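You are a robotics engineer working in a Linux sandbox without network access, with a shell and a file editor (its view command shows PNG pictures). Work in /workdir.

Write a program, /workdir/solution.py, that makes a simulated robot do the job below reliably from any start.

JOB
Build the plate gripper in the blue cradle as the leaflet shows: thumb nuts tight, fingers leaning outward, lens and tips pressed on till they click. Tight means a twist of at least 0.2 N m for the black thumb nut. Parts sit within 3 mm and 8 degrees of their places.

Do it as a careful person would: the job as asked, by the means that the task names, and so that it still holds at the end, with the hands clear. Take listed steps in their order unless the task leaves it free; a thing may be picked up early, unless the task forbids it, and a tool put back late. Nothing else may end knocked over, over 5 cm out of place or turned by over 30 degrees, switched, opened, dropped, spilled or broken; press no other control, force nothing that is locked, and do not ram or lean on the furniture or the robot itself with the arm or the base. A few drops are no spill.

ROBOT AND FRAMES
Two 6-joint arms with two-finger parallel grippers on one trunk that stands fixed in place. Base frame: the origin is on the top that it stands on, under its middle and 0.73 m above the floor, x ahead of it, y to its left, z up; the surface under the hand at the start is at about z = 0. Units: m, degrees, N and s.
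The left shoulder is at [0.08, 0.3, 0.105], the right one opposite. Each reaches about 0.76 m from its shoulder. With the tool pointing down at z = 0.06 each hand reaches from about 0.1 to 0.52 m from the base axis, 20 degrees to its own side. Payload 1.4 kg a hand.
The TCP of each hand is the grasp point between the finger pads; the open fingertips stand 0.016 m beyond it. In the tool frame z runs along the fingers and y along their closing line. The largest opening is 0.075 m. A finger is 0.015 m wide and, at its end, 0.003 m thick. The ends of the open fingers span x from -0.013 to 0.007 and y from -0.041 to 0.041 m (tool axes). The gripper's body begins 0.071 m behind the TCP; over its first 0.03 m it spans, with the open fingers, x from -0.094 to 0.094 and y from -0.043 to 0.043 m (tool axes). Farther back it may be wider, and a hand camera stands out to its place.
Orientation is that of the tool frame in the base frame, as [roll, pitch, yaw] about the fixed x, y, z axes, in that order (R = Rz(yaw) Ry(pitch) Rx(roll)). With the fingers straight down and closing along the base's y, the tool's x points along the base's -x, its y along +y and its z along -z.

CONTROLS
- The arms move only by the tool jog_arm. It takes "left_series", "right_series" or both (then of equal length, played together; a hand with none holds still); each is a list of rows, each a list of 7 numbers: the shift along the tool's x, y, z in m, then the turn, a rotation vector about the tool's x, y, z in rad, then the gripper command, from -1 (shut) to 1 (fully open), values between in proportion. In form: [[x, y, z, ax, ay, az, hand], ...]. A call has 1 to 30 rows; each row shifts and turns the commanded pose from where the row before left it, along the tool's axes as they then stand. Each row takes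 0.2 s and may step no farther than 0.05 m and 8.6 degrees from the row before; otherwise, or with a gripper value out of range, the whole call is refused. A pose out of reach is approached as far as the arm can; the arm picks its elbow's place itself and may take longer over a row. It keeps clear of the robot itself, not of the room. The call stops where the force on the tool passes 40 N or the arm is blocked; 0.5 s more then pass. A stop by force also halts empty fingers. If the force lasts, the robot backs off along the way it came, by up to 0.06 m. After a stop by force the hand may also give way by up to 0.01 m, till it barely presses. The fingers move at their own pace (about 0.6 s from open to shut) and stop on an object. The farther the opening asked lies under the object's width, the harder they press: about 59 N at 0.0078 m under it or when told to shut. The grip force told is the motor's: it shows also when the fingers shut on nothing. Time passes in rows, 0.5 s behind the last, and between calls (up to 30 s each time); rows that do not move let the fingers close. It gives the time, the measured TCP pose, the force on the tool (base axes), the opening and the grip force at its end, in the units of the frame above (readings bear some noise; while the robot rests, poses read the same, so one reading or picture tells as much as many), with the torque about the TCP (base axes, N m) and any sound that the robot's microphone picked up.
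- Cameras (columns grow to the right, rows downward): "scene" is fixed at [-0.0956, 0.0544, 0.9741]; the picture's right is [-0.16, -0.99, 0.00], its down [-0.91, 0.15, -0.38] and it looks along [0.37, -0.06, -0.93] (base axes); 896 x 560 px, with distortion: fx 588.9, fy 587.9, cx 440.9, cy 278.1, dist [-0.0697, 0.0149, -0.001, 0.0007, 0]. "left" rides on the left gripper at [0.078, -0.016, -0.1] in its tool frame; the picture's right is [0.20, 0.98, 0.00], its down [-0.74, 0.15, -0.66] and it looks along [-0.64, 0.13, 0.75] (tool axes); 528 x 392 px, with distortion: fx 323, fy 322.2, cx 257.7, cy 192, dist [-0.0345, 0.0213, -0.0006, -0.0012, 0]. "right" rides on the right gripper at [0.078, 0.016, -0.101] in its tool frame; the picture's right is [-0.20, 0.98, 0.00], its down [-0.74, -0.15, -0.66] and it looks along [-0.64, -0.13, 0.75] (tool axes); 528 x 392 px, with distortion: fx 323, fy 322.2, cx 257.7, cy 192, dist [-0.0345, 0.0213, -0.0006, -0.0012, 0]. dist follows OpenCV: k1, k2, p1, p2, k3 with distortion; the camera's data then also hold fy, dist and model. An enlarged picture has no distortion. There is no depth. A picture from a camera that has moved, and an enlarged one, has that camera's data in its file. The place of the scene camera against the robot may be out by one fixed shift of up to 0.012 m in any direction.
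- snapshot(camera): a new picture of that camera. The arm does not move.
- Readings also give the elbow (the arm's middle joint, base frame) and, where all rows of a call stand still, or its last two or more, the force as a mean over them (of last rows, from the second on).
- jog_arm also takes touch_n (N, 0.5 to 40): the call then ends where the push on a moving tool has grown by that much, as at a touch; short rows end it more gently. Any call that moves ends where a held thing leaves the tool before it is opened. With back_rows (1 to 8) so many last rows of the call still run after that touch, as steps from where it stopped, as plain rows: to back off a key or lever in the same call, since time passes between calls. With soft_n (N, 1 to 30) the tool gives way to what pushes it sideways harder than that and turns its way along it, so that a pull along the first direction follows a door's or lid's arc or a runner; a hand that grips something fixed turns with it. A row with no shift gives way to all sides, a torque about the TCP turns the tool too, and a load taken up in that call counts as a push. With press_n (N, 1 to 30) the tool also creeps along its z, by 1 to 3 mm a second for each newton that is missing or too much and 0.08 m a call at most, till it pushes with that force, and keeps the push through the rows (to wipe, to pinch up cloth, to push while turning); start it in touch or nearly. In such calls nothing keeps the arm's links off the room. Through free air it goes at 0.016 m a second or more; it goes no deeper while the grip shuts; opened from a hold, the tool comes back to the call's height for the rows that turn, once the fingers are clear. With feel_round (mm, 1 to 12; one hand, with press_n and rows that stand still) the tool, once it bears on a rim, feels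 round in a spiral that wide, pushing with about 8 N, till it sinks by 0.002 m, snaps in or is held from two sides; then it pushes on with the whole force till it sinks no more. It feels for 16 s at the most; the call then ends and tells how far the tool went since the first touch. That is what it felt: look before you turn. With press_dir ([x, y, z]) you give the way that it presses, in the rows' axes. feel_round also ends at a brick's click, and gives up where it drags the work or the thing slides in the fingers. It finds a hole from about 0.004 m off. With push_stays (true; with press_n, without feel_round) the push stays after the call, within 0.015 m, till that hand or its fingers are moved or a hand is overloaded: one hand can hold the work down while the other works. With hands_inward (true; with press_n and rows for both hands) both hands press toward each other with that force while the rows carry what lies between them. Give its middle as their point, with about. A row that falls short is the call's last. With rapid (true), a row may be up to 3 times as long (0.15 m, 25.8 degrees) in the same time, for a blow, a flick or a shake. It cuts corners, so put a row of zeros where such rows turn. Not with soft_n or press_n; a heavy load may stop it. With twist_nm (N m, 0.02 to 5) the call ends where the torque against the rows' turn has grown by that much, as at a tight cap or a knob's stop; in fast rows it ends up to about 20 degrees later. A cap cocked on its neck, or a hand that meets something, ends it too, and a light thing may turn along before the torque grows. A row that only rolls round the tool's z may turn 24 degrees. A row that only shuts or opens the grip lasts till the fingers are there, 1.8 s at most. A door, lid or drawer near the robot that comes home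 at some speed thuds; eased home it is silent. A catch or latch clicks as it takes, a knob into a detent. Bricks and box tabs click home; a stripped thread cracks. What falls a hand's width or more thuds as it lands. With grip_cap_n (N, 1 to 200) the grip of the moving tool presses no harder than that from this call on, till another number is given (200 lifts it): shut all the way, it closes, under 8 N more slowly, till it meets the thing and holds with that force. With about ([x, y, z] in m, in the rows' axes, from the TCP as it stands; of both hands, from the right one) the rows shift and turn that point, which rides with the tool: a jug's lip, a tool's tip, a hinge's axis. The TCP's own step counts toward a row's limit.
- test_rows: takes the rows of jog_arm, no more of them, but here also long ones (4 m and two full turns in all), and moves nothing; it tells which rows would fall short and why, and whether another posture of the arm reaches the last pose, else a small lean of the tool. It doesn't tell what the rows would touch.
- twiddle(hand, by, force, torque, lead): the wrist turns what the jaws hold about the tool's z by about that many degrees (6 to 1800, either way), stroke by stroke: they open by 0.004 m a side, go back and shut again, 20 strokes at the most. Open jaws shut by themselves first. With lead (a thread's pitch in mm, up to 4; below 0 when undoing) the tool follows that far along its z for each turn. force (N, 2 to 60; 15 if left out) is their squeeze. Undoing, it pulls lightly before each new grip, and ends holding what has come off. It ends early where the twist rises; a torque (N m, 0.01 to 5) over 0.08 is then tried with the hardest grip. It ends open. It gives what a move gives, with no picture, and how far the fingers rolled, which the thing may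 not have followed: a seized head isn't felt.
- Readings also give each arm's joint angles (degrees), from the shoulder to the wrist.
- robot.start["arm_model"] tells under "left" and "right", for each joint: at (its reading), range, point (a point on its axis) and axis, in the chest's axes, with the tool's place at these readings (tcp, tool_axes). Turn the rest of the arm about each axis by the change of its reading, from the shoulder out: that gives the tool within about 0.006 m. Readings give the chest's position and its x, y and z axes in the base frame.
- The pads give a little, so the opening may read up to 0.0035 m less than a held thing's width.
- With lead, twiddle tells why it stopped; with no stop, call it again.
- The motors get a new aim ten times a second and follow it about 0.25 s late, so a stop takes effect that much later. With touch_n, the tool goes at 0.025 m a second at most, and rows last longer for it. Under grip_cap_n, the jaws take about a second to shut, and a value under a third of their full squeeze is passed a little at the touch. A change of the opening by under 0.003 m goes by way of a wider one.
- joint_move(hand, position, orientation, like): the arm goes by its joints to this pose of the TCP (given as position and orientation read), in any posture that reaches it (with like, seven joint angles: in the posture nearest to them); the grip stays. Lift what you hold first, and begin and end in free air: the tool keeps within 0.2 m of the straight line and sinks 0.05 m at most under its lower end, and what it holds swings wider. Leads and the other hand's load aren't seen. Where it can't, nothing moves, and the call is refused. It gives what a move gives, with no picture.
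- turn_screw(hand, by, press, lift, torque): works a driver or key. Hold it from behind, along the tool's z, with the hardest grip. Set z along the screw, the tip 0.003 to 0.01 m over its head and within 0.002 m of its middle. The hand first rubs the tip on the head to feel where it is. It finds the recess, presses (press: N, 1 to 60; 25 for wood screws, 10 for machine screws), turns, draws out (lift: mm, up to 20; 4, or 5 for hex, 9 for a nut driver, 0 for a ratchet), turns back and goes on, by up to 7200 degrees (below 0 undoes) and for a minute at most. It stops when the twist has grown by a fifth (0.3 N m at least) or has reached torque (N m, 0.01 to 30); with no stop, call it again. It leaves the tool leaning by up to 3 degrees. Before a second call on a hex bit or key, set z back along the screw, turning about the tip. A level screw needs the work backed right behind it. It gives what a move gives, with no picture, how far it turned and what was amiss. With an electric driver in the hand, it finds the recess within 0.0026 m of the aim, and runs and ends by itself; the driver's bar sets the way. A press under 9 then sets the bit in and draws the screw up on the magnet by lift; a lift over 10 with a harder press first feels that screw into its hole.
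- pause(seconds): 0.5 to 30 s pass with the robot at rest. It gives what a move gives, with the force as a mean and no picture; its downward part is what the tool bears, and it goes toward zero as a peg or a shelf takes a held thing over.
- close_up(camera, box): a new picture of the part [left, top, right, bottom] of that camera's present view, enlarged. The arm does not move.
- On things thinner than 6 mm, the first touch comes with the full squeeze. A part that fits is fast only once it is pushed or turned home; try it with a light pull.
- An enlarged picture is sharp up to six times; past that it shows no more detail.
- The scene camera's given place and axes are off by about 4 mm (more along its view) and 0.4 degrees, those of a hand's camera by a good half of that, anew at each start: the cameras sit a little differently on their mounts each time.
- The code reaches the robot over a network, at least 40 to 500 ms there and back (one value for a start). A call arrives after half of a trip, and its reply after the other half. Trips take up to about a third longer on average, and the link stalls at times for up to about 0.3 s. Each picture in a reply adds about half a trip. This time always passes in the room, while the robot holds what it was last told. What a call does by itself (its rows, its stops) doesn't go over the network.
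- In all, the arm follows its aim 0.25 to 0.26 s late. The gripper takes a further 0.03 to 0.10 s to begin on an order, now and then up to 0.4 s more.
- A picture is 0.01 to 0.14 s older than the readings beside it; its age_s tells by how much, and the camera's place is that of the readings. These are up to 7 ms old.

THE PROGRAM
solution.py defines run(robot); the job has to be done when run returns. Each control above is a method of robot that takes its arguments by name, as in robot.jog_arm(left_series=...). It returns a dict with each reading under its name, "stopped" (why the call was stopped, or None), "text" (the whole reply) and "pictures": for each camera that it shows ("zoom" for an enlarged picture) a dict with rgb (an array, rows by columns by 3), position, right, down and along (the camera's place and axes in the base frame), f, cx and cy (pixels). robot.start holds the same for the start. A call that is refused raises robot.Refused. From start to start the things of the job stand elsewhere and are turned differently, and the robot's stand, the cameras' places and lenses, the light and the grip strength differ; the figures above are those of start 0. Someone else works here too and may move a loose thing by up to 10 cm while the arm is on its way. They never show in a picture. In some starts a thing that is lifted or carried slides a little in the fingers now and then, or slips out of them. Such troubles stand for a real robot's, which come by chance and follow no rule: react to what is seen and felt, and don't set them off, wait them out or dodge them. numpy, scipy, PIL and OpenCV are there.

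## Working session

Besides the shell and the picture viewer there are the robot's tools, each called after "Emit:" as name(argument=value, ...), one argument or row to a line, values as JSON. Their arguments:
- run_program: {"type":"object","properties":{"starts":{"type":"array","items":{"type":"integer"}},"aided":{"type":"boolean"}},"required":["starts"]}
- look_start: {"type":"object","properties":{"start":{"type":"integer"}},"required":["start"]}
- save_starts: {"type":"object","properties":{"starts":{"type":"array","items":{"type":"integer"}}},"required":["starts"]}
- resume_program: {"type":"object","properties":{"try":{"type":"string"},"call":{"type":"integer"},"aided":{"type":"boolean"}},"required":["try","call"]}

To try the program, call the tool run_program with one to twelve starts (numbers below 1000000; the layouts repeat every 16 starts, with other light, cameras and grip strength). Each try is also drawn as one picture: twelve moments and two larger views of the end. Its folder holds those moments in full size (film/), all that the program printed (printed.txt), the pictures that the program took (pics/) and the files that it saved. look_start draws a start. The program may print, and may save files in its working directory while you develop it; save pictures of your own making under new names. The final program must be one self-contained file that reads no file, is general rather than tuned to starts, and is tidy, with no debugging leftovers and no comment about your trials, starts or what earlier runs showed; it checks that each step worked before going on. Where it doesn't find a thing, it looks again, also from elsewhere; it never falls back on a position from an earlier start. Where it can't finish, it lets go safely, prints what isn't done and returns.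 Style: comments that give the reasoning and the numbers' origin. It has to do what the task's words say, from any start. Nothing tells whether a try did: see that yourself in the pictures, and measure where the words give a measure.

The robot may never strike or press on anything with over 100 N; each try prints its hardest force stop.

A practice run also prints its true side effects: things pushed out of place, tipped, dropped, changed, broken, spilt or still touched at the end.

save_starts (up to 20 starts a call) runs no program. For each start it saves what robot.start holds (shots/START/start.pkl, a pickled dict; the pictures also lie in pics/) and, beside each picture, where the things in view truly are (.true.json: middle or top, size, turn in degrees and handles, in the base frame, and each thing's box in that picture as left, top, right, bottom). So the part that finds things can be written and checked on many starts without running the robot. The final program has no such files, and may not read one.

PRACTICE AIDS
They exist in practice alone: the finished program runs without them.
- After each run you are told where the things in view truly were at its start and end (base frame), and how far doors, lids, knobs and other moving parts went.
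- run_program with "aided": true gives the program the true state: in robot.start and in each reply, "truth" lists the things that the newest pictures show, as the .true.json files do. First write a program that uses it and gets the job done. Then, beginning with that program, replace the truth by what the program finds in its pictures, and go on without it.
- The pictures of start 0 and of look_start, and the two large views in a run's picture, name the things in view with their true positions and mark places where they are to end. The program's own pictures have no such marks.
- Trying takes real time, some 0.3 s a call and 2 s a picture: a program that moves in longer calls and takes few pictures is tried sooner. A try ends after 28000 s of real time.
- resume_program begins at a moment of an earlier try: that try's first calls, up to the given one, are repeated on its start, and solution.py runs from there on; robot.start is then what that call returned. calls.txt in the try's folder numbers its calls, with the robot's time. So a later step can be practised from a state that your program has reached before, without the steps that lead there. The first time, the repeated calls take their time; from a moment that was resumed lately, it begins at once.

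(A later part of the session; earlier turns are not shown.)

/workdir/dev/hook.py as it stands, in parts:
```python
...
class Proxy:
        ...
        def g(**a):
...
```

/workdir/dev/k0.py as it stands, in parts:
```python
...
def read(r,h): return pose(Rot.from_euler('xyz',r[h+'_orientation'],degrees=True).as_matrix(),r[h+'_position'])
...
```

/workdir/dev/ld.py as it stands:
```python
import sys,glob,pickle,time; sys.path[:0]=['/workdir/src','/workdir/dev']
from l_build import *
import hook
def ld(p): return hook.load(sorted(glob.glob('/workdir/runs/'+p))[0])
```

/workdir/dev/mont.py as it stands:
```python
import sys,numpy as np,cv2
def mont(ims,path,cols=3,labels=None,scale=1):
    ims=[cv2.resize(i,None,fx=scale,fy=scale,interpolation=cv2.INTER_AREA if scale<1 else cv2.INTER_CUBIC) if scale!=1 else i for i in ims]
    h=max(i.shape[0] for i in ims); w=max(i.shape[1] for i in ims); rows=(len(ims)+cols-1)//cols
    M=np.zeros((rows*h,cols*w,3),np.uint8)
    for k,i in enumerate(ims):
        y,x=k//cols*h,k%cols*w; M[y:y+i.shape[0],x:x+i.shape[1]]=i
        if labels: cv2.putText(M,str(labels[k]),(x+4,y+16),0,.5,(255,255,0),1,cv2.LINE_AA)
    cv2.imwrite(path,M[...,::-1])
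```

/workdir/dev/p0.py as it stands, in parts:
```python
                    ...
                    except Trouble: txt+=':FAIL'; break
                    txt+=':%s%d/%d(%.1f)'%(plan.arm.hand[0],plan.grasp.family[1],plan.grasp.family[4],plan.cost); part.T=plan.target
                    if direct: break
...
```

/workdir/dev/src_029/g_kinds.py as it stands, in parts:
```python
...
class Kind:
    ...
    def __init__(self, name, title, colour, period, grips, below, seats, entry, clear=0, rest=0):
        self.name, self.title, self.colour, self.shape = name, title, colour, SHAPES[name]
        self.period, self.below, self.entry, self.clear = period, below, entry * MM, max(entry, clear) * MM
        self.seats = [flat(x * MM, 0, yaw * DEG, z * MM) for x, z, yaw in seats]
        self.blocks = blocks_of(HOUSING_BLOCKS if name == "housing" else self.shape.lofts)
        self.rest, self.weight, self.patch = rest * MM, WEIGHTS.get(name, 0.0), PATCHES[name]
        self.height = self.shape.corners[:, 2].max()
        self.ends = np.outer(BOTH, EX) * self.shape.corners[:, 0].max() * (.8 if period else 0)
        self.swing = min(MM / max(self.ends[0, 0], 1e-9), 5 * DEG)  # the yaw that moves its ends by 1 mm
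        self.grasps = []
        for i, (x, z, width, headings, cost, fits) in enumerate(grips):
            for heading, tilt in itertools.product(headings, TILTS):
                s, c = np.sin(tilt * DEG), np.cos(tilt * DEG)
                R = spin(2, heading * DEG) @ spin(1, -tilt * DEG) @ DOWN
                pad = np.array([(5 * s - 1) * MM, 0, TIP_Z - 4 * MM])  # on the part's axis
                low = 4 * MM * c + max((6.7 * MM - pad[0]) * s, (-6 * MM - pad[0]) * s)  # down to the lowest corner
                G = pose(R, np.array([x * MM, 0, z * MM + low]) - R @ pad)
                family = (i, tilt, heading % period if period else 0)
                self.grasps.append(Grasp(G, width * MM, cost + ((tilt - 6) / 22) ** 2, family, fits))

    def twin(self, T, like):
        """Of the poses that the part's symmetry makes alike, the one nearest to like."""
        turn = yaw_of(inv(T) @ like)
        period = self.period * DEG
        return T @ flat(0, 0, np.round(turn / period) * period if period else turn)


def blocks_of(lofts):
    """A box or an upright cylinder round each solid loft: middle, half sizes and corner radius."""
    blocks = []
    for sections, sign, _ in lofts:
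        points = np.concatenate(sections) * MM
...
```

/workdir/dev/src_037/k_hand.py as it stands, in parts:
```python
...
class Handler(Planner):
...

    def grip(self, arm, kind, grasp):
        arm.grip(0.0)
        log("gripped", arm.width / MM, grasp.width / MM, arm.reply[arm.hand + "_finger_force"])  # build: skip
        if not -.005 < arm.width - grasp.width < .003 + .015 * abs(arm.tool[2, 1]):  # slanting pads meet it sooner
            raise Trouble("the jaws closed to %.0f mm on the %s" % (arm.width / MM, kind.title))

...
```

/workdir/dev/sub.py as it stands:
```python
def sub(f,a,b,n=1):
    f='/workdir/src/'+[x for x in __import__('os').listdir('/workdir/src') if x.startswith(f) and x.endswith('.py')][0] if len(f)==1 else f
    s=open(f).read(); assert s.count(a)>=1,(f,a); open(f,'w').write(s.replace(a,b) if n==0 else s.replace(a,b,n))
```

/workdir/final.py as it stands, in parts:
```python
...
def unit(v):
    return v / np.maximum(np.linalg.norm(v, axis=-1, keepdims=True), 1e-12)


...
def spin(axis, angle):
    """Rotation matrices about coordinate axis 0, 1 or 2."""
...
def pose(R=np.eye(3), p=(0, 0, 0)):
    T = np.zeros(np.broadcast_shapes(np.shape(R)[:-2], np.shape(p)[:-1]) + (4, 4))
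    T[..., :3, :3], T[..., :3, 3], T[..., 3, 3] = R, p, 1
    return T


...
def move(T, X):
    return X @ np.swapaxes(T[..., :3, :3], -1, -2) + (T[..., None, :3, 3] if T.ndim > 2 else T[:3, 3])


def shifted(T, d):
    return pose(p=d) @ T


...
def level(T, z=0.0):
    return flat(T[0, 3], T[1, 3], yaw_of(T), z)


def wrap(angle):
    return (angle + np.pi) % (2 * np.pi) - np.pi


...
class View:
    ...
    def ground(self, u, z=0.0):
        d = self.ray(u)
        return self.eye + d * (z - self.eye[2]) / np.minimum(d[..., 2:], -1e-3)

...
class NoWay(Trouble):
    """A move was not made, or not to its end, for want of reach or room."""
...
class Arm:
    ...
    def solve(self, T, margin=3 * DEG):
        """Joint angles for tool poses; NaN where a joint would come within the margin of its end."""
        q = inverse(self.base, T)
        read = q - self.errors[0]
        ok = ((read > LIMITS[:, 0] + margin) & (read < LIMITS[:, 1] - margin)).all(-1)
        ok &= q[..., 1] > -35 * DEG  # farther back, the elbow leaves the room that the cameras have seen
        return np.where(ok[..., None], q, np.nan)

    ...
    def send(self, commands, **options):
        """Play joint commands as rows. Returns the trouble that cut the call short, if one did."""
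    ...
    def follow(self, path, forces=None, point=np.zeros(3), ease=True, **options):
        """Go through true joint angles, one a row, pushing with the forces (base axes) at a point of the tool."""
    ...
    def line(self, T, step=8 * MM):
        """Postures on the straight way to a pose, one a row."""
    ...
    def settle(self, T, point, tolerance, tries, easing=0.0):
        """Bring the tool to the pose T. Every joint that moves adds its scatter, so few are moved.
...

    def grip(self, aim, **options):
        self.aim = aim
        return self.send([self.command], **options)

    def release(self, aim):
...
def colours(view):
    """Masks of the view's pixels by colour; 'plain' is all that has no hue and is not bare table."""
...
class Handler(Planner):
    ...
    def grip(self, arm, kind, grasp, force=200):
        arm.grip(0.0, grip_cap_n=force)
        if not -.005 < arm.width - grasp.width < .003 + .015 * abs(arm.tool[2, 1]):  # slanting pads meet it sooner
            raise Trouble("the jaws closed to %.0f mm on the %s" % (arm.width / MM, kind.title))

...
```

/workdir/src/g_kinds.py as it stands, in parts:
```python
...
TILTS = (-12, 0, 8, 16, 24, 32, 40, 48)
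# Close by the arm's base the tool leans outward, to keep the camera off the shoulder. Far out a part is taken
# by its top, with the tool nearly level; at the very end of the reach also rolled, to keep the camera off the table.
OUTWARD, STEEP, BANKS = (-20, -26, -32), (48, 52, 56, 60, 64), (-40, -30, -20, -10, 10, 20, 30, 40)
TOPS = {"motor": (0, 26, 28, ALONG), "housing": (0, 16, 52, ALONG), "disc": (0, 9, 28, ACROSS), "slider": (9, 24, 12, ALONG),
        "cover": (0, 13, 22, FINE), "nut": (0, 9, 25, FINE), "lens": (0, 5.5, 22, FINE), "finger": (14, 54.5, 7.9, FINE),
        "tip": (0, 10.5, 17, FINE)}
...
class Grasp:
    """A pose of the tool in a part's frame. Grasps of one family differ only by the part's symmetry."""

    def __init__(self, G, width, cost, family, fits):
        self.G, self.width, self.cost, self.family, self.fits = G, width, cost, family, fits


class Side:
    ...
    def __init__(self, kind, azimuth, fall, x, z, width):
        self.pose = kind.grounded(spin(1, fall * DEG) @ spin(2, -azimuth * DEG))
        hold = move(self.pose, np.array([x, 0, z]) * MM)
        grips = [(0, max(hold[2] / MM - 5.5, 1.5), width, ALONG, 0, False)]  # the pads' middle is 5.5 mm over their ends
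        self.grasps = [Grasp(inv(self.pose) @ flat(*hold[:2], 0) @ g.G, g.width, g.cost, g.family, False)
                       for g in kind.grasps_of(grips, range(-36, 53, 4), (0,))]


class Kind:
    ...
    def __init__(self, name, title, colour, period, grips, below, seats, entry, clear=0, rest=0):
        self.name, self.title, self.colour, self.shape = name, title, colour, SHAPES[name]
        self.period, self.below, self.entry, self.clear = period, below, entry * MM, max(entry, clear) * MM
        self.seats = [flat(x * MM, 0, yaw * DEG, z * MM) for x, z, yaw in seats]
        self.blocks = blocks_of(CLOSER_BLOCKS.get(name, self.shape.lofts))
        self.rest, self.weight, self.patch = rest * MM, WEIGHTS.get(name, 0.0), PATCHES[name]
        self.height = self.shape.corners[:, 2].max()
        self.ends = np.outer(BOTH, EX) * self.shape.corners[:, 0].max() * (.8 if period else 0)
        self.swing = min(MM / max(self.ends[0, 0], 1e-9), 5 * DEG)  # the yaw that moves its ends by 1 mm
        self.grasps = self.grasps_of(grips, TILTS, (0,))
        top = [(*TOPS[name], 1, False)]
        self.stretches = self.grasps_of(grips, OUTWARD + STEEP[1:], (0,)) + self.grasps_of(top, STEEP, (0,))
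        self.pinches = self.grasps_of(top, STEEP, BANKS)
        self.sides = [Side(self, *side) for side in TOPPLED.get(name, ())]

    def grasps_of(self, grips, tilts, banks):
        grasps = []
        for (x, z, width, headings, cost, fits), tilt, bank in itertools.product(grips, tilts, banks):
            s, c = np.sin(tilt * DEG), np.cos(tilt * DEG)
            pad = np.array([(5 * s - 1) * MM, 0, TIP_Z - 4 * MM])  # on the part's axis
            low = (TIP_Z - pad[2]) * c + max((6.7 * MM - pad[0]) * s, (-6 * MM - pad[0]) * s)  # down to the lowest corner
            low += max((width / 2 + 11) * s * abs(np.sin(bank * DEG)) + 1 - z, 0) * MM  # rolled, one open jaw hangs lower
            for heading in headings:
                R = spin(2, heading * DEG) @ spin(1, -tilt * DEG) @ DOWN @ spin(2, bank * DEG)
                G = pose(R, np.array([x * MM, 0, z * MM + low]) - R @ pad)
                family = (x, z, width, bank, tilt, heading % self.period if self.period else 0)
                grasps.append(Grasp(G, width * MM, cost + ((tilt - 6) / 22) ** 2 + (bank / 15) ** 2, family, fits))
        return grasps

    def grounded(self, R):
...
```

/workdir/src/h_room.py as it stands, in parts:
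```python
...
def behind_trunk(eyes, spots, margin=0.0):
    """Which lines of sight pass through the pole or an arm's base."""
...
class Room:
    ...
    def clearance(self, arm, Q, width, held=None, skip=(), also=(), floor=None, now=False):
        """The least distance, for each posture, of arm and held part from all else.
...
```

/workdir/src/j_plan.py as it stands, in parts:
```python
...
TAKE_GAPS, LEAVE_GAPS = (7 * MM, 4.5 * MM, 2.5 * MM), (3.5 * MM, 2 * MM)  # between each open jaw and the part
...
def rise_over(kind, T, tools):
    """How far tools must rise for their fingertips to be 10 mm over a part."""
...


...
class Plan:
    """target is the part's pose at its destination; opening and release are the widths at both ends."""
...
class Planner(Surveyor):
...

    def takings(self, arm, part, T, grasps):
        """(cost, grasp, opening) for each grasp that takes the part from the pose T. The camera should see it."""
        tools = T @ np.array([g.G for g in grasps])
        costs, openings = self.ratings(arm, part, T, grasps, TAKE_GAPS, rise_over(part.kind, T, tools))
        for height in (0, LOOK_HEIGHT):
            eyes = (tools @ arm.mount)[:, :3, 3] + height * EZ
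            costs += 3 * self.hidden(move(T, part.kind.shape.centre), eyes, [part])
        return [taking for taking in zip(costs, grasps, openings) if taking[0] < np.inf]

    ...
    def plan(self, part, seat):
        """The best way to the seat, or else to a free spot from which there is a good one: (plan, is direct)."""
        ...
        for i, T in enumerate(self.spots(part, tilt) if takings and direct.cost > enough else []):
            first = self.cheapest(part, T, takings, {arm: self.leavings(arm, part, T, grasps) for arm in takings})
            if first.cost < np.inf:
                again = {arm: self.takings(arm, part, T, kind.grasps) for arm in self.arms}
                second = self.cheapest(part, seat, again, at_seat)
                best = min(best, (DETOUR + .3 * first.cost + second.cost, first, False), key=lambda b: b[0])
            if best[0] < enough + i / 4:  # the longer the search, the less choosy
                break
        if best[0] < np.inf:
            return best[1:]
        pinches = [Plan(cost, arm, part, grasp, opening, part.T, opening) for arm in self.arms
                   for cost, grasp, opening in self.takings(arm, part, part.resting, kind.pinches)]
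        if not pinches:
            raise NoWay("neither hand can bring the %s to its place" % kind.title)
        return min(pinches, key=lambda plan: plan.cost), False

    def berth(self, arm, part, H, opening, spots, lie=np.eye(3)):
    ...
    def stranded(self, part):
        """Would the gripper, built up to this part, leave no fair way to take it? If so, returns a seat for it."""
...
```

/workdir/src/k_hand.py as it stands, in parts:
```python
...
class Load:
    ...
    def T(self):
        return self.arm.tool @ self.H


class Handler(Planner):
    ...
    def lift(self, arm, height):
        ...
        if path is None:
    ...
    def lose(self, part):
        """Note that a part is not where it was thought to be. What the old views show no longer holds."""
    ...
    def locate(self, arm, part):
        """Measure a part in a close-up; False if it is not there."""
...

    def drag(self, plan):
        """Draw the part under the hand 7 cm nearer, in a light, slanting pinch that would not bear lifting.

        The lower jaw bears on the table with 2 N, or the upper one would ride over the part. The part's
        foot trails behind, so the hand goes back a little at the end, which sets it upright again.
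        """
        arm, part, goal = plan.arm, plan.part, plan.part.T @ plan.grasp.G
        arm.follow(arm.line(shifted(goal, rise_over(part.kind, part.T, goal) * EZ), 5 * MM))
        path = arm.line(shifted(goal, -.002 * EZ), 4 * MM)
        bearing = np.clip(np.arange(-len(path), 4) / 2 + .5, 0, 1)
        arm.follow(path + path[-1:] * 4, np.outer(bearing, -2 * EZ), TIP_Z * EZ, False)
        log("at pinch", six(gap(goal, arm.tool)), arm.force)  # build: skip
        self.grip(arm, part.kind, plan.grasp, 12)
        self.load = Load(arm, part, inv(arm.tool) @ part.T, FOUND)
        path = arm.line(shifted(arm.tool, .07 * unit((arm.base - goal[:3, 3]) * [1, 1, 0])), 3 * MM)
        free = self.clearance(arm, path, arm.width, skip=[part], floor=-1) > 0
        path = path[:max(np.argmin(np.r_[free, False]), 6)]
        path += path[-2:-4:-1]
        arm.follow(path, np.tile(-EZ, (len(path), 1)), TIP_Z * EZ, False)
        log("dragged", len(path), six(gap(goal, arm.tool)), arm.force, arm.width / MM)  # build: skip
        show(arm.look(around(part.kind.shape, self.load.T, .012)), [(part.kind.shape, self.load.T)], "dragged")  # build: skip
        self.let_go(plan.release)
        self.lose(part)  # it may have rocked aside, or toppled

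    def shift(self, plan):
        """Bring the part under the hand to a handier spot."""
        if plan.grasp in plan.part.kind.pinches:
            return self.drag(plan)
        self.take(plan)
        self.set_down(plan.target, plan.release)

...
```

View /workdir/pics/m0.png

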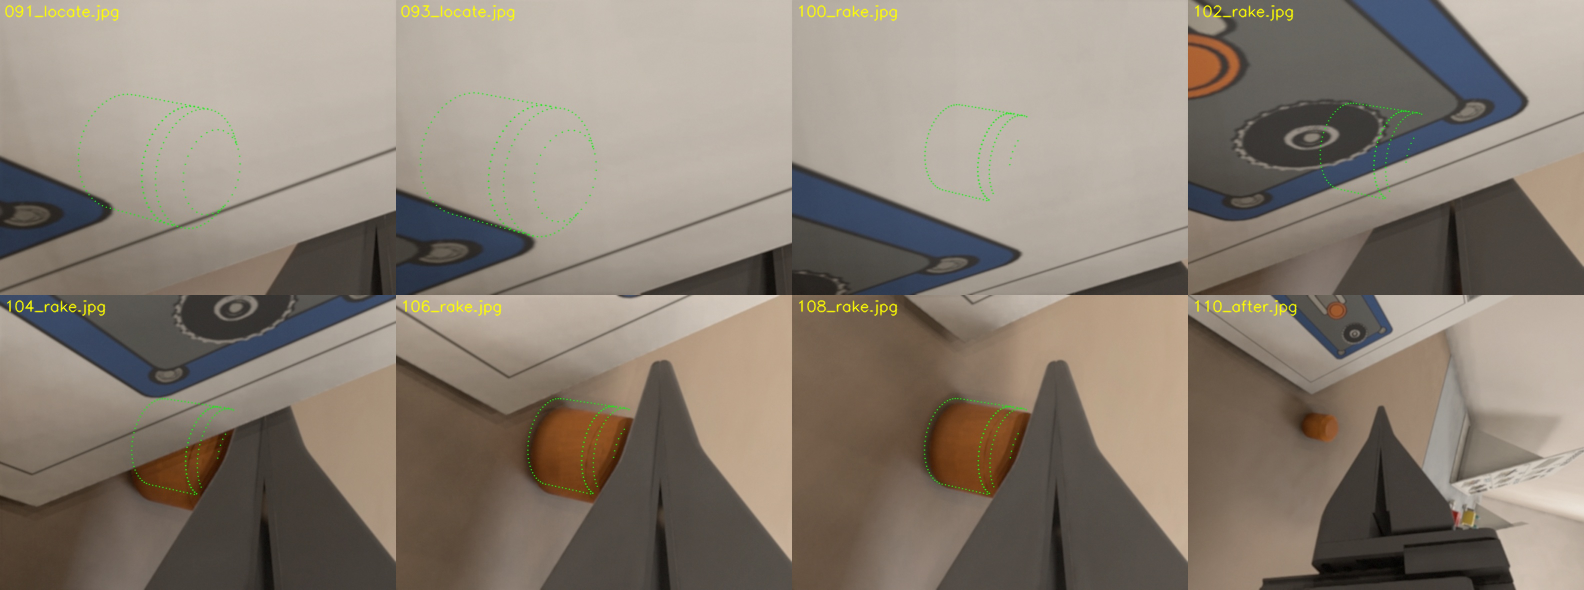

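View /workdir/runs/044_start29/film.png

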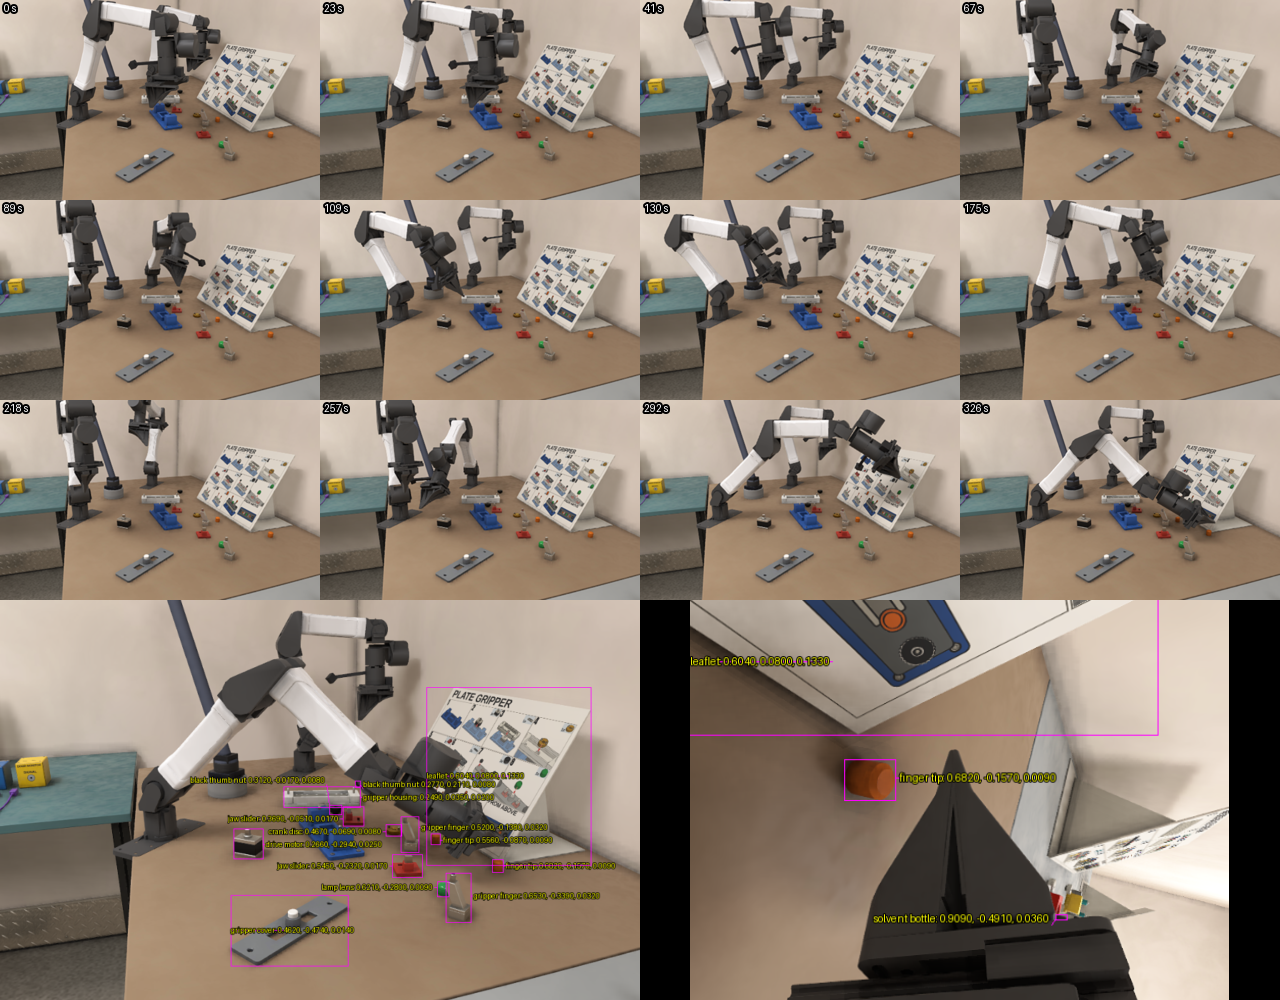

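```bash
cd /workdir/dev; python - <<'E'
from sub import sub
sub('g','''# Close by the arm's base the tool leans outward, to keep the camera off the shoulder. Far out a part is taken
# by its top, with the tool nearly level; at the very end of the reach also rolled, to keep the camera off the table.
OUTWARD, STEEP, BANKS = (-20, -26, -32), (48, 52, 56, 60, 64), (-40, -30, -20, -10, 10, 20, 30, 40)
''','''# Close by the arm's base the tool leans outward, to keep the camera off the shoulder. Far out a part is taken
# by its top, with the tool nearly level. Farther still the camera would meet the table, and low parts are raked in.
OUTWARD, STEEP = (-20, -26, -32), (48, 52, 56, 60, 64)
RAKE_HOVER = 3 * MM
''')
sub('g','''range(-36, 53, 4), (0,))]''','''range(-36, 53, 4))]''')
sub('g','''        self.grasps = self.grasps_of(grips, TILTS, (0,))
        top = [(*TOPS[name], 1, False)]
        self.stretches = self.grasps_of(grips, OUTWARD + STEEP[1:], (0,)) + self.grasps_of(top, STEEP, (0,))
        self.pinches = self.grasps_of(top, STEEP, BANKS)
''','''        self.grasps = self.grasps_of(grips, TILTS)
        self.stretches = self.grasps_of(grips, OUTWARD + STEEP[1:]) + self.grasps_of([(*TOPS[name], 1, False)], STEEP)
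        self.rakes = [self.rake(*angles) for angles in itertools.product(FINE, range(56, 77, 4), (-90, 90)) if self.height < .035]
''')
sub('g','''    def grasps_of(self, grips, tilts, banks):
        grasps = []
        for (x, z, width, headings, cost, fits), tilt, bank in itertools.product(grips, tilts, banks):
''','''    def grasps_of(self, grips, tilts):
        grasps = []
        for (x, z, width, headings, cost, fits), tilt in itertools.product(grips, tilts):
''')
sub('g','''            low += max((width / 2 + 11) * s * abs(np.sin(bank * DEG)) + 1 - z, 0) * MM  # rolled, one open jaw hangs lower
''','')
sub('g','''@ DOWN @ spin(2, bank * DEG)
''','''@ DOWN
''')
sub('g','''(x, z, width, bank, tilt, heading''','''(x, z, width, tilt, heading''')
sub('g','''cost + ((tilt - 6) / 22) ** 2 + (bank / 15) ** 2, family, fits))
        return grasps
''','''cost + ((tilt - 6) / 22) ** 2, family, fits))
        return grasps

    def rake(self, heading, tilt, roll):
        """The shut jaws on their side, with the lower one's flank just over the far edge of the part's top.

        Pressed there, a part slides rather than tips. The jaw's end stands 10 mm beyond that edge.
        """
        R = spin(2, heading * DEG) @ spin(1, -tilt * DEG) @ DOWN @ spin(2, roll * DEG)
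        top = self.shape.corners[self.shape.corners[:, 2] > self.height - .5 * MM]
        flank = np.array([-5, -4.8 * np.sign(R[2, 1]), 4.5]) * MM
        return Grasp(pose(R, top[np.argmax(top @ R[:, 2])] + RAKE_HOVER * EZ - R @ flank), 0, 0, (roll, 0, 0, tilt, 0), False)
''')
sub('j','''    def takings(self, arm, part, T, grasps):''','''    def takings(self, arm, part, T, grasps, gaps=TAKE_GAPS):''')
sub('j','''grasps, TAKE_GAPS, rise_over(''','''grasps, gaps, rise_over(''')
sub('j','''        if best[0] < np.inf:
            return best[1:]
        pinches = [Plan(cost, arm, part, grasp, opening, part.T, opening) for arm in self.arms
                   for cost, grasp, opening in self.takings(arm, part, part.resting, kind.pinches)]
        if not pinches:
            raise NoWay("neither hand can bring the %s to its place" % kind.title)
        return min(pinches, key=lambda plan: plan.cost), False
''','''        return best[1:] if best[0] < np.inf else (self.raking(part), False)

    def raking(self, part):
        """The best plan for drawing a part toward an arm: by 10 cm if there is room, and by 3 at least."""
        plans = []
        for arm in self.arms if part.kind.rakes else []:
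            steps = np.outer(np.arange(11) * .01, unit((arm.base - part.T[:3, 3]) * [1, 1, 0]))
            for cost, grasp, _ in self.takings(arm, part, part.resting, part.kind.rakes, [0]):
                Q = arm.solve(shifted(part.resting @ grasp.G, steps))
                free = self.clearance(arm, Q, 0, (part.kind, inv(grasp.G)), [part], floor=-1) > .002
                last = np.argmin(np.r_[free[1:], False])
                if last >= 3:
                    plans.append(Plan(cost - last / 4, arm, part, grasp, 0.0, shifted(part.T, steps[last]), 0.0))
        if not plans:
            raise NoWay("neither hand can bring the %s to its place" % part.kind.title)
        return min(plans, key=lambda plan: plan.cost)
''')
s=open('../src/k_hand.py').read()
a=s.index('    def drag(self'); b=s.index('    def shift(self')
s=s[:a]+'''    def rake(self, plan):
        """Draw the part under the hand nearer, bearing on it with 2 N: enough to stay on it as the joints stick and slip."""
        arm, part, goal = plan.arm, plan.part, plan.part.T @ plan.grasp.G
        arm.follow(arm.line(shifted(goal, rise_over(part.kind, part.T, goal) * EZ), 5 * MM))
        arm.settle(shifted(goal, RAKE_HOVER * EZ), np.zeros(3), (2, 3, 3, 3), 4)
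        path = arm.line(shifted(goal, -RAKE_HOVER * EZ), 3 * MM)
        arm.follow(path + path[-1:] * 3, np.outer(np.clip(np.arange(-len(path), 3) / 2 + .5, 0, 1), -2 * EZ), ease=False)
        log("at rake", six(gap(goal, arm.tool)), arm.force)  # build: skip
        start = arm.tool
        path = arm.line(shifted(start, (plan.target - part.T)[:3, 3] * [1, 1, 0]), 3 * MM)
        arm.follow(path, np.tile(-2 * EZ, (len(path), 1)), ease=False)
        part.T = shifted(part.T, (arm.tool - start)[:3, 3] * [1, 1, 0])
        log("raked", len(path), six(gap(goal, arm.tool)), arm.force)  # build: skip
        self.lift(arm, .03)
        if not self.locate(arm, part):
            self.lose(part)

'''+s[b:]
s=s.replace('''plan.part.kind.pinches:
            return self.drag(plan)''','''plan.part.kind.rakes:
            return self.rake(plan)''')
open('../src/k_hand.py','w').write(s)
E
grep -n "family\[" ../src/*.py *.py | grep -v "^q\|^p[01]"; grep -n "def grip" -A6 ../src/k_hand.py; grep -n "\.grip(" ../src/*.py
```

```text
../src/j_plan.py:87:            grasps = [g for g in nut.kind.grasps if g.family[4] == tilt]
../src/j_plan.py:123:        tilt = min((family[4] for family in families), default=0) * DEG
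e4.py:3:''','''        tilt = min((family[4] for family in families), default=0)  # a level tool needs a stretched arm
mix.py:28:            log('plan',kind.name,plan.arm.hand,plan.grasp.family,part.side and kind.sides.index(part.side),plan.cost,near(part),plan.target[2,2],time.process_time()-t); print('s%s r%.2f t%d z%.2f'%(part.side and kind.sides.index(part.side),near(part),plan.grasp.family[4],plan.target[2,2]),end=' ')
top.py:38:                    log('plan',name,plan.arm.hand,plan.grasp.family,kind.sides.index(part.side),plan.cost,near(part),plan.target[2,2],time.process_time()-t); print('s%d t%d z%.2f'%(kind.sides.index(part.side),plan.grasp.family[4],plan.target[2,2]),end=' ')
255:    def grip(self, arm, kind, grasp, force=200):
256-        arm.grip(0.0, grip_cap_n=force)
257-        log("gripped", arm.width / MM, grasp.width / MM, arm.reply[arm.hand + "_finger_force"])  # build: skip
258-        if not -.005 < arm.width - grasp.width < .003 + .015 * abs(arm.tool[2, 1]):  # slanting pads meet it sooner
259-            raise Trouble("the jaws closed to %.0f mm on the %s" % (arm.width / MM, kind.title))
260-
261-    def watch_load(self, view, downs=(0, .002, .005), swings=(0, -5, 5, -12, 12)):
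../src/k_hand.py:216:        self.grip(arm, kind, plan.grasp)
../src/k_hand.py:256:        arm.grip(0.0, grip_cap_n=force)
../src/l_build.py:266:            self.grip(arm, nut.kind, grasp)
```

```bash
cd /workdir/dev; python - <<'E'
from sub import sub
sub('g','''    def __init__(self, G, width, cost, family, fits):
        self.G, self.width, self.cost, self.family, self.fits = G, width, cost, family, fits
''','''    def __init__(self, G, width, cost, family, fits=False):
        self.G, self.width, self.cost, self.family, self.fits = G, width, cost, family, fits
        self.tilt = family[0]
''')
sub('g','g.cost, g.family, False)','g.cost, g.family)')
sub('g','(x, z, width, tilt, heading','(tilt, x, z, width, heading')
sub('g','0, 0, (roll, 0, 0, tilt, 0), False)','0, 0, (tilt, roll))')
sub('j','g.family[4] == tilt','g.tilt == tilt')
sub('j','min((family[4] for family in families), default=0)','min((g.tilt for g in grasps), default=0)')
sub('k','''    def grip(self, arm, kind, grasp, force=200):
        arm.grip(0.0, grip_cap_n=force)''','''    def grip(self, arm, kind, grasp):
        arm.shut()''')
sub('k','''< .003 + .015 * abs(arm.tool[2, 1]):  # slanting pads meet it sooner''','''< .004:  # the pads give by up to 3.5 mm''')
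sub('e','''    def grip(self, aim, **options):
        self.aim = aim
        return self.send([self.command], **options)
''','''    def shut(self):
        self.aim = 0.0
        self.send([self.command])
''')
E
sed -i 's/family\[4\]/tilt/g' mix.py top.py p1.py; sed -i 's/plan.grasp.family\[1\],plan.grasp.family\[4\]/plan.grasp.family[-3 if plan.grasp.width else 1],plan.grasp.tilt/' p0.py
cat > q34.py <<'E'
from ld import *
for s in (13,29,45,61,77):
    job=ld('043_start%d/s*survey*'%s); near=lambda p:min(np.linalg.norm(p.T[:3,3]-a.base) for a in job.arms)
    part=max(job.parts,key=near); seat=job.stranded(part)
    for k in range(4):
        t=time.time()
        try: plan,direct=job.plan(part,seat)
        except Trouble as e: print(s,e); break
        tool=part.T@plan.grasp.G; d=part.T[:3,3]-plan.arm.base
        print(s,'%.3f'%near(part),plan.grasp.family,round(plan.cost,1),direct,'swing %.0f'%(wrap(np.arctan2(tool[1,2],tool[0,2])-np.arctan2(d[1],d[0]))/DEG),(plan.target-part.T)[:2,3],plan.arm.solve(tool)/DEG,'%.0fs'%(time.time()-t))
        part.T=plan.target
        if job.stranded(part) is None: break
E
python q34.py; grep -h "gripped" ../runs/041*/log.txt | awk '{d=$4-$5; if(d>1||d<-2.5) print}' | head
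```

```text
13 0.722 (72, -90) 4.3 False swing 42 [-0.06 -0.01] [   4.9    75.26   42.77   -1.27  -46.36 -110.03] 2s
13 neither hand can bring the finger tip to its place
29 0.730 (72, -90) 5.3 False swing 44 [-0.07 -0.01] [   4.3    81.24   30.15    6.23  -48.32 -111.3 ] 1s
29 0.660 (48, 0, 10.5, 17, 0) 8.7 False swing -16 [-0.27  0.06] [14.74 64.53 38.97 30.06 13.76 12.83] 14s
45 0.724 (72, -90) 2.9 False swing 41 [-0.08 -0.02] [   5.3    74.67   43.57   -2.44  -44.78 -108.54] 1s
61 0.720 (68, -90) 2.6 False swing 35 [-0.1  -0.02] [   6.75   70.91   48.33   -1.15  -37.2  -107.64] 2s
77 0.724 (72, -90) 4.3 False swing 41 [-0.06 -0.01] [   5.42   75.16   43.02   -1.94  -44.99 -109.16] 1s
77 0.664 (52, 0, 10.5, 17, 0) 9.5 False swing -19 [-0.24  0.01] [16.17 62.11 46.18 22.15 17.74 14.35] 16s
```

```bash
cd /workdir/dev; sed -i 's/range(56, 77, 4), (-90, 90)/(58, 62, 66, 70), (-90, 90)/' ../src/g_kinds.py; python q34.py
```

```text
13 0.722 (70, -90) 4.6 False swing 42 [-0.06 -0.01] [   5.05   75.7    39.87    3.8   -45.51 -111.85] 1s
13 neither hand can bring the finger tip to its place
29 0.730 (70, -90) 6.5 False swing 44 [-0.07 -0.01] [   4.45   83.23   24.13   12.95  -47.43 -113.24] 1s
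29 0.660 (48, 0, 10.5, 17, 0) 8.7 False swing -16 [-0.27  0.06] [14.74 64.53 38.97 30.06 13.76 12.83] 15s
45 0.724 (70, -90) 3.2 False swing 41 [-0.08 -0.02] [   5.45   75.08   40.74    2.56  -43.98 -110.29] 1s
61 0.720 (70, -90) 2.8 False swing 35 [-0.09 -0.02] [   6.6    70.67   50.78   -5.72  -37.91 -106.26] 1s
77 0.724 (70, -90) 4.6 False swing 41 [-0.06 -0.01] [   5.57   75.6    40.15    3.07  -44.17 -110.91] 1s
77 0.664 (52, 0, 10.5, 17, 0) 9.5 False swing -19 [-0.24  0.01] [16.17 62.11 46.18 22.15 17.74 14.35] 17s
```

```bash
cd /workdir; for s in 1 2 9; do echo == $s; grep -vE "trim" runs/043_start$s/log.txt | sed -n '/topple/,$p' | grep -vE "at grasp|gripped" | cut -c1-120 | head -48; done
```

```text
== 1
158 550 topple 180 0.69 [[-0.53 -0.53  0.67]
 [ 0.34 -0.3   0.01]]
162 567 hunt ['nut', 'finger'] [ 0.34 -0.3   0.  ]
165 571 hunt ['nut'] [ 0.47 -0.24  0.  ]
168 579 hunt ['nut'] [ 0.26 -0.16  0.  ]
171 586 hunt ['nut'] [ 0.27 -0.43  0.  ]
175 598 hunt ['nut'] [ 0.66 -0.24  0.  ]
178 610 hunt ['nut'] [0.01 0.38 0.  ]
182 626 hunt ['nut'] [-0.04  0.    0.  ]
186 640 hunt ['nut'] [0.57 0.2  0.  ]
190 654 hunt ['nut'] [ 0.45 -0.02  0.  ]
193 664 hunt ['nut'] [0.34 0.   0.01]
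201 692 locate tip [ 0.24  0.02  1.45 -0.43 -0.2   0.  ] 0.67
209 706 in hand [-1.15 -0.04 -0.09 -0.22 -0.24  0.37] 0.27
209 706 Traceback (most recent call last):
  File "solution.py", line 49, in run
    if topple(job,part,list(rng.permutation([90,180,270]))+[0]): break
       ~~~~~~^^^^^^^^^^^^^^^^^^^^^^^^^^^^^^^^^^^^^^^^^^^^^^^^^^
  File "solution.py", line 7, in topple
    job.take(plan); load=job.load; arm=load.arm
    ~~~~~~~~^^^^^^
  File "/workdir/src/k_hand.py", line 222, in take
    raise Trouble("the %s does not lie in the jaws as it should" % kind.title)
e_arm.Trouble: the finger tip does not lie in the jaws as it should

== 2
70 209 topple 180 0.24 [[-0.17 -0.62  0.77]
 [ 0.18  0.14  0.01]]
75 233 hunt ['finger'] [0.18 0.14 0.  ]
80 249 plan finger right (0, np.float64(4.107736113764403), 13.9, 0, 52, 180) 2 4.57 0.22 0.98 3.91
84 276 gone disc [0.18 0.31 0.  ] 0.40 0.25
85 276 locate finger [-0.68 -1.53  0.42 -0.64 -0.03  0.11] 0.53
85 276 hunt ['disc'] [0.18 0.31 0.  ]
89 294 plan finger right (0, np.float64(4.107736113764403), 13.9, 0, 48, 180) 2 5.68 0.22 0.97 4.28
94 312 locate finger [-0.37 -0.67  0.43 -0.52  0.08  0.23] 0.55
98 320 in hand [0.35 0.57 0.21 0.31 0.05 0.07] 0.54
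102 336 load [-0.17  0.08 -0.3  -0.05  0.2  -0.09] 0.54 0.54
105 343 hunt [] [ 0.34 -0.22  0.  ]
112 364 locate nut [ 0.32 -0.92 -0.56 -1.03  0.71 -0.01] 0.54
114 364 locate nut [ 0.31 -0.63 -0.42 -0.18  0.43 -0.  ] 0.55
123 384 in hand [ 0.99 -0.53  0.17 -0.1   0.35 -0.97] 0.56
123 384 topple 270 1.10 [[ 0.32 -0.56  0.77]
 [ 0.14  0.14  0.  ]]
127 400 hunt ['nut'] [0.14 0.14 0.  ]
130 404 hunt ['nut'] [0.04 0.15 0.  ]
133 411 hunt ['nut'] [0.22 0.06 0.  ]
136 419 hunt ['nut'] [0.13 0.29 0.  ]
141 439 hunt ['nut'] [-0.01  0.22  0.  ]
144 448 hunt ['nut'] [0.25 0.3  0.  ]
== 9
73 192 topple 0 0.29 [[-0.62  0.17  0.77]
 [ 0.34 -0.38  0.01]]
77 208 hunt ['finger'] [ 0.34 -0.38  0.  ]
79 213 plan finger right (0, np.float64(4.107736113764403), 13.9, 0, 4, 180) 2 0.41 0.30 -0.43 2.94
82 223 locate finger [ 1.25 -0.84 -1.19  2.43 -0.34 -0.47] 0.49
89 233 in hand [ 1.57  0.07  1.13 -0.24 -0.7   0.67] 0.30
89 233 TROUBLE the finger does not lie in the jaws as it should
91 238 plan finger right (0, np.float64(4.107736113764403), 13.9, 0, 40, 180) 2 1.38 0.30 -0.43 2.88
94 243 locate finger [-44.63   6.67   2.87   0.3    1.03 176.69] 0.48
94 243 plan finger right (0, np.float64(4.107736113764403), 13.9, 0, 0, 0) 2 1.88 0.25 -0.43 14.51
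96 262 gone finger [ 0.29 -0.37  0.02] 0.25 0.82
96 262 plan finger right (0, np.float64(5.320191428234059), 13.9, 0, 40, 180) 0 1.94 0.29 1.00 1.23
99 270 locate finger [-1.81  0.9   1.04  0.67  0.12  0.12] 0.60
104 278 in hand [-1.04  0.32  0.98 -0.36  0.12 -0.26] 0.60
108 288 load [ 0.01 -0.08  0.03 -0.06 -0.01  0.05] 0.53 0.60
111 295 hunt [] [ 0.22 -0.26  0.  ]
116 304 gone nut [ 0.28  0.33 -0.  ] 0.01 0.00
119 308 locate nut [ 0.01  0.09  0.14 -0.06  0.32  0.  ] 0.53
124 316 in hand [-0.15  0.08 -1.08  0.61  0.37 -0.04] 0.52
124 316 topple 180 0.24 [[-0.62  0.17  0.77]
 [ 0.38  0.22  0.  ]]
128 331 hunt ['nut'] [0.38 0.22 0.  ]
131 336 hunt ['nut'] [0.29 0.26 0.  ]
134 342 hunt ['nut'] [0.51 0.22 0.  ]
137 348 hunt ['nut'] [0.41 0.17 0.01]
140 354 hunt ['nut'] [0.25 0.35 0.  ]
143 362 hunt ['nut'] [0.18 0.22 0.  ]
```

```bash
cd /workdir/dev; grep -E "hunt|gone" ../runs/043_start1/log.txt | head -30 | cut -c1-70; sed -n '/^def search/,/^def /p' ../src/c_vision.py; python - <<'E'
import glob,cv2
from mont import mont
fs=sorted(glob.glob('/workdir/runs/043_start1/ov/*lookat.jpg'))[:10]+sorted(glob.glob('/workdir/runs/043_start1/ov/20[19]*'))
mont([cv2.imread(f)[...,::-1] for f in fs],'/workdir/pics/m0.png',4,[f.split('/')[-1] for f in fs],scale=.5)
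E
```

```text
62 156 hunt ['nut'] [0.15 0.23 0.  ]
66 197 hunt ['nut'] [0.15 0.12 0.01]
69 207 hunt ['nut'] [ 0.14 -0.31  0.  ]
74 228 hunt ['nut'] [0.46 0.02 0.  ]
77 239 hunt ['nut'] [0.34 0.04 0.01]
80 247 hunt ['nut'] [-0.01 -0.24  0.  ]
84 264 hunt ['nut'] [ 0.08 -0.19  0.01]
88 281 hunt ['nut'] [ 0.66 -0.27  0.  ]
93 301 hunt ['nut'] [-0.02  0.19  0.  ]
98 324 hunt ['nut'] [0.1  0.24 0.01]
103 345 hunt ['nut'] [0.06 0.51 0.01]
108 364 hunt ['nut'] [0.22 0.31 0.01]
111 374 hunt ['nut'] [ 0.53 -0.2   0.  ]
115 392 hunt ['nut'] [ 0.06 -0.42  0.  ]
121 415 hunt ['nut'] [0.14 0.37 0.  ]
127 442 hunt ['nut'] [0.04 0.42 0.  ]
131 456 hunt ['nut'] [0.57 0.2  0.  ]
136 476 hunt ['nut'] [ 0.01 -0.33  0.  ]
140 490 hunt ['nut'] [0.67 0.49 0.  ]
145 512 hunt ['nut'] [ 0.53 -0.09  0.  ]
162 567 hunt ['nut', 'finger'] [ 0.34 -0.3   0.  ]
165 571 hunt ['nut'] [ 0.47 -0.24  0.  ]
168 579 hunt ['nut'] [ 0.26 -0.16  0.  ]
171 586 hunt ['nut'] [ 0.27 -0.43  0.  ]
175 598 hunt ['nut'] [ 0.66 -0.24  0.  ]
178 610 hunt ['nut'] [0.01 0.38 0.  ]
182 626 hunt ['nut'] [-0.04  0.    0.  ]
186 640 hunt ['nut'] [0.57 0.2  0.  ]
190 654 hunt ['nut'] [ 0.45 -0.02  0.  ]
193 664 hunt ['nut'] [0.34 0.   0.01]
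def search(view, shape, poses, reach, prior, hiders=(), keep=3):
    """The best fit that starts from any of the poses, shifted by up to reach metres."""
    size = span(view, shape, poses[0])
    step = int(np.clip(min(size, size * .045 / shape.radius) / 36, 2, 7))
    pixels = size * reach / (2 * shape.radius)
    trials = [(*slide(view, shape, T, pixels, hiders, step), T) for T in poses]
    trials.sort(key=lambda trial: -trial[1])
    widths = [w for w in (8, 5, 3, 2, 1.3, .9) if w < 1.7 * step]
    fits = [fit([view], shape, slid(view, shape, T, shift), prior, widths, hiders) for shift, _, T in trials[:keep]]
    return max(fits, key=lambda f: f[1])
```

View /workdir/pics/m0.png

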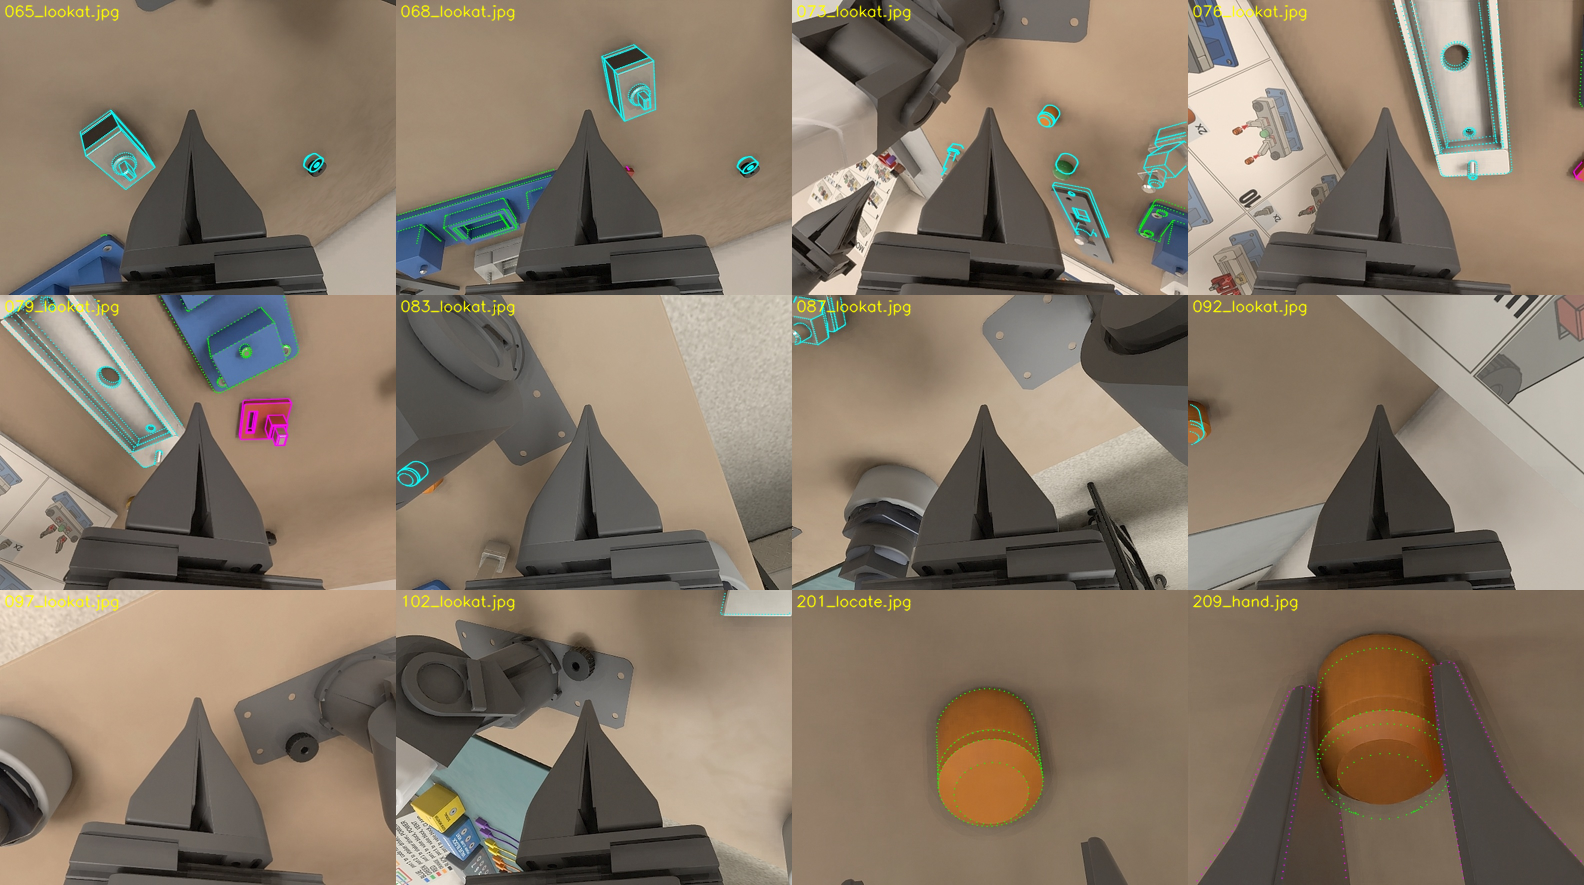

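```bash
cd /workdir/dev; sed -n '/^def colours/,/^def /p' ../src/f_table.py ../src/c_vision.py; grep -n "on_table\|BASE_PLATE" ../src/*.py; cat q31.py | head -20; ls ../runs/043_start1/*.pkl
```

```text
def colours(view):
    """Masks of the view's pixels by colour; 'plain' is all that has no hue and is not bare table."""
    if "colours" not in view.cache:
        L = np.log(cv2.GaussianBlur(view.rgb, (0, 0), .9).astype(np.float32) + 10)
        tint, light = L[..., :2] - L[..., 1:], L.mean(2)
        free = ~view.mask(view.hiders, 4)
        pixels = np.dstack(np.meshgrid(*map(np.arange, view.rgb.shape[1::-1])))
        near = np.linalg.norm(view.ground(pixels) - view.eye, axis=2) < .42
        brown = free & (np.linalg.norm(tint - TABLE_TINT, axis=2) < .17) & (tint.sum(2) > .15)
        sample = brown & near if (brown & near).sum() > 9000 else brown if brown.sum() > 9000 else free | True
        reddest = sample & (tint.sum(2) >= np.median(tint.sum(2)[sample]))  # the walls are paler
        a, b = np.moveaxis(tint - (np.median(tint[reddest], 0) if brown.sum() > 9000 else TABLE_TINT), 2, 0)
        light -= np.median(light[reddest])
        vivid, hue = np.hypot(a, b) > np.where(a + b < 0, .5, .3), np.arctan2(b, a) / DEG
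        masks = {name: free & vivid & (hue > low) & (hue <= high) for name, (low, high) in HUES.items()}
        gx, gy = view.gradient(.7)
        edgy = (gx * gx + gy * gy).sum(2) > .06 ** 2
        masks["black"] = free & ~vivid & (light < -.65)
        masks["table"] = free & ~vivid & ~edgy & (a + b > -.15) & (light > -.65) & (light < .4)
        masks["pale"] = free & ~vivid & (a + b < -.15) & (light > -.1)
        masks["plain"] = free & ~masks["table"] & ~(cv2.dilate(vivid.astype(np.uint8), np.ones((7, 7))) > 0)
        masks["free"] = free
        view.cache["colours"] = masks
        view.forget()
    return view.cache["colours"]


CELL = .005
GRID = np.dstack(np.meshgrid(np.arange(-.3, 1, CELL), np.arange(-.9, .8, CELL), [0.0], indexing="ij"))
BOARD_WIDTH, STAND_DEPTH, BOARD_LEAN = .42, .193, pose(spin(1, 30 * DEG))  # the leaflet is an A3 sheet on a stand
BOARD = Shape([box(.5, 1, 420, 4, 300)], 5)  # its white face
SCREEN = Shape([box(5, 16, 432, 0, 305)], 50)  # what it may hide, its place being known within 6 mm


def ground_map(views, colour):
../src/h_room.py:64:BASE_PLATE = np.array([.042, .105])  # half the size of the plate under each arm
../src/i_survey.py:153:    def on_table(self, points):
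../src/i_survey.py:159:            ok &= (np.abs(points - base)[..., :2] > BASE_PLATE).any(-1)
../src/i_survey.py:168:            view.cache["room"] = self.on_table(ground) & (np.linalg.norm(ground - view.eye, axis=2) < .85) & ~covered
../src/i_survey.py:197:        return self.on_table(move(T, kind.shape.centre)) and all(
../src/j_plan.py:207:        free = (T for T in poses if self.on_table(move(T, 1.4 * part.kind.shape.corners)).all()
../src/k_hand.py:115:        unseen = (self.on_table(GRID) / (1 + 20 * self.bare)).astype(np.float32)
from ld import *
import re,os
DR=float(os.environ['DR'])
def view_of(f):
    d=pickle.load(open(f,'rb'))
    v=View(dict(rgb=cv2.imdecode(d['png'],1),f=d['f'],cx=d['c'][0],cy=d['c'][1]),d['camera'],[(jaws(round(d['width'],4),rails=True),d['tool'])])
    v.tool=d['tool']; return v,d
def pairs(pat):
    for run in sorted(glob.glob('/workdir/runs/'+pat)):
        fs=sorted(glob.glob(run+'/vw/*')); hand=None
        for f in fs:
            if f.endswith('hand.pkl'): hand=f; k=0
            elif f.endswith('align.pkl') and hand:
                k+=1
                if k<=2: yield hand,f
def old(view,shape,H,s0):
    tool=view.tool; before=tool@H
    T,score,_=fit([view],shape,before,loose(.4,.4,.7,1)); first=(six(gap(before,T)),score); second=False
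    if score<.85*s0 or np.abs(move(T,shape.corners)-move(before,shape.corners)).max()>.8*MM:
        second=True
../runs/043_start1/moves.pkl
../runs/043_start1/s131_survey.pkl
../runs/043_start1/s182_found.pkl
```

```bash
cd /workdir/dev; cat > q35.py <<'E'
from ld import *
from mont import mont
job=ld('043_start1/s131*')
ims=[]
for v in job.views:
    u=v.pixel(np.array([[.09,.24,.008]]))[0] if hasattr(v,'pixel') else None
    X=move(v.to_camera,np.array([.09,.24,.008])); u=X[:2]/X[2]*v.f+v.c
    if X[2]>0 and (u>0).all() and (u<PICTURE).all() and v.rgb.shape[1]==528:
        m=colours(v); im=v.rgb.copy(); im[m['black']]=im[m['black']]//2+np.array([120,0,0],np.uint8); 
        g=v.ground(np.dstack(np.meshgrid(*map(np.arange,v.rgb.shape[1::-1])))); c=behind_trunk(v.eye,g,.01); im[c,2]=np.minimum(im[c,2].astype(int)+80,255)
        ims.append(im); print(v.eye)
mont(ims[:9],'/workdir/pics/m0.png',3,[str(i) for i in range(len(ims[:9]))],scale=.9)
E
python q35.py
```

```text
[ 0.05 -0.24  0.27]
[ 0.09 -0.23  0.27]
[-0.05  0.18  0.2 ]
[0.17 0.15 0.18]
[0.27 0.22 0.16]
```

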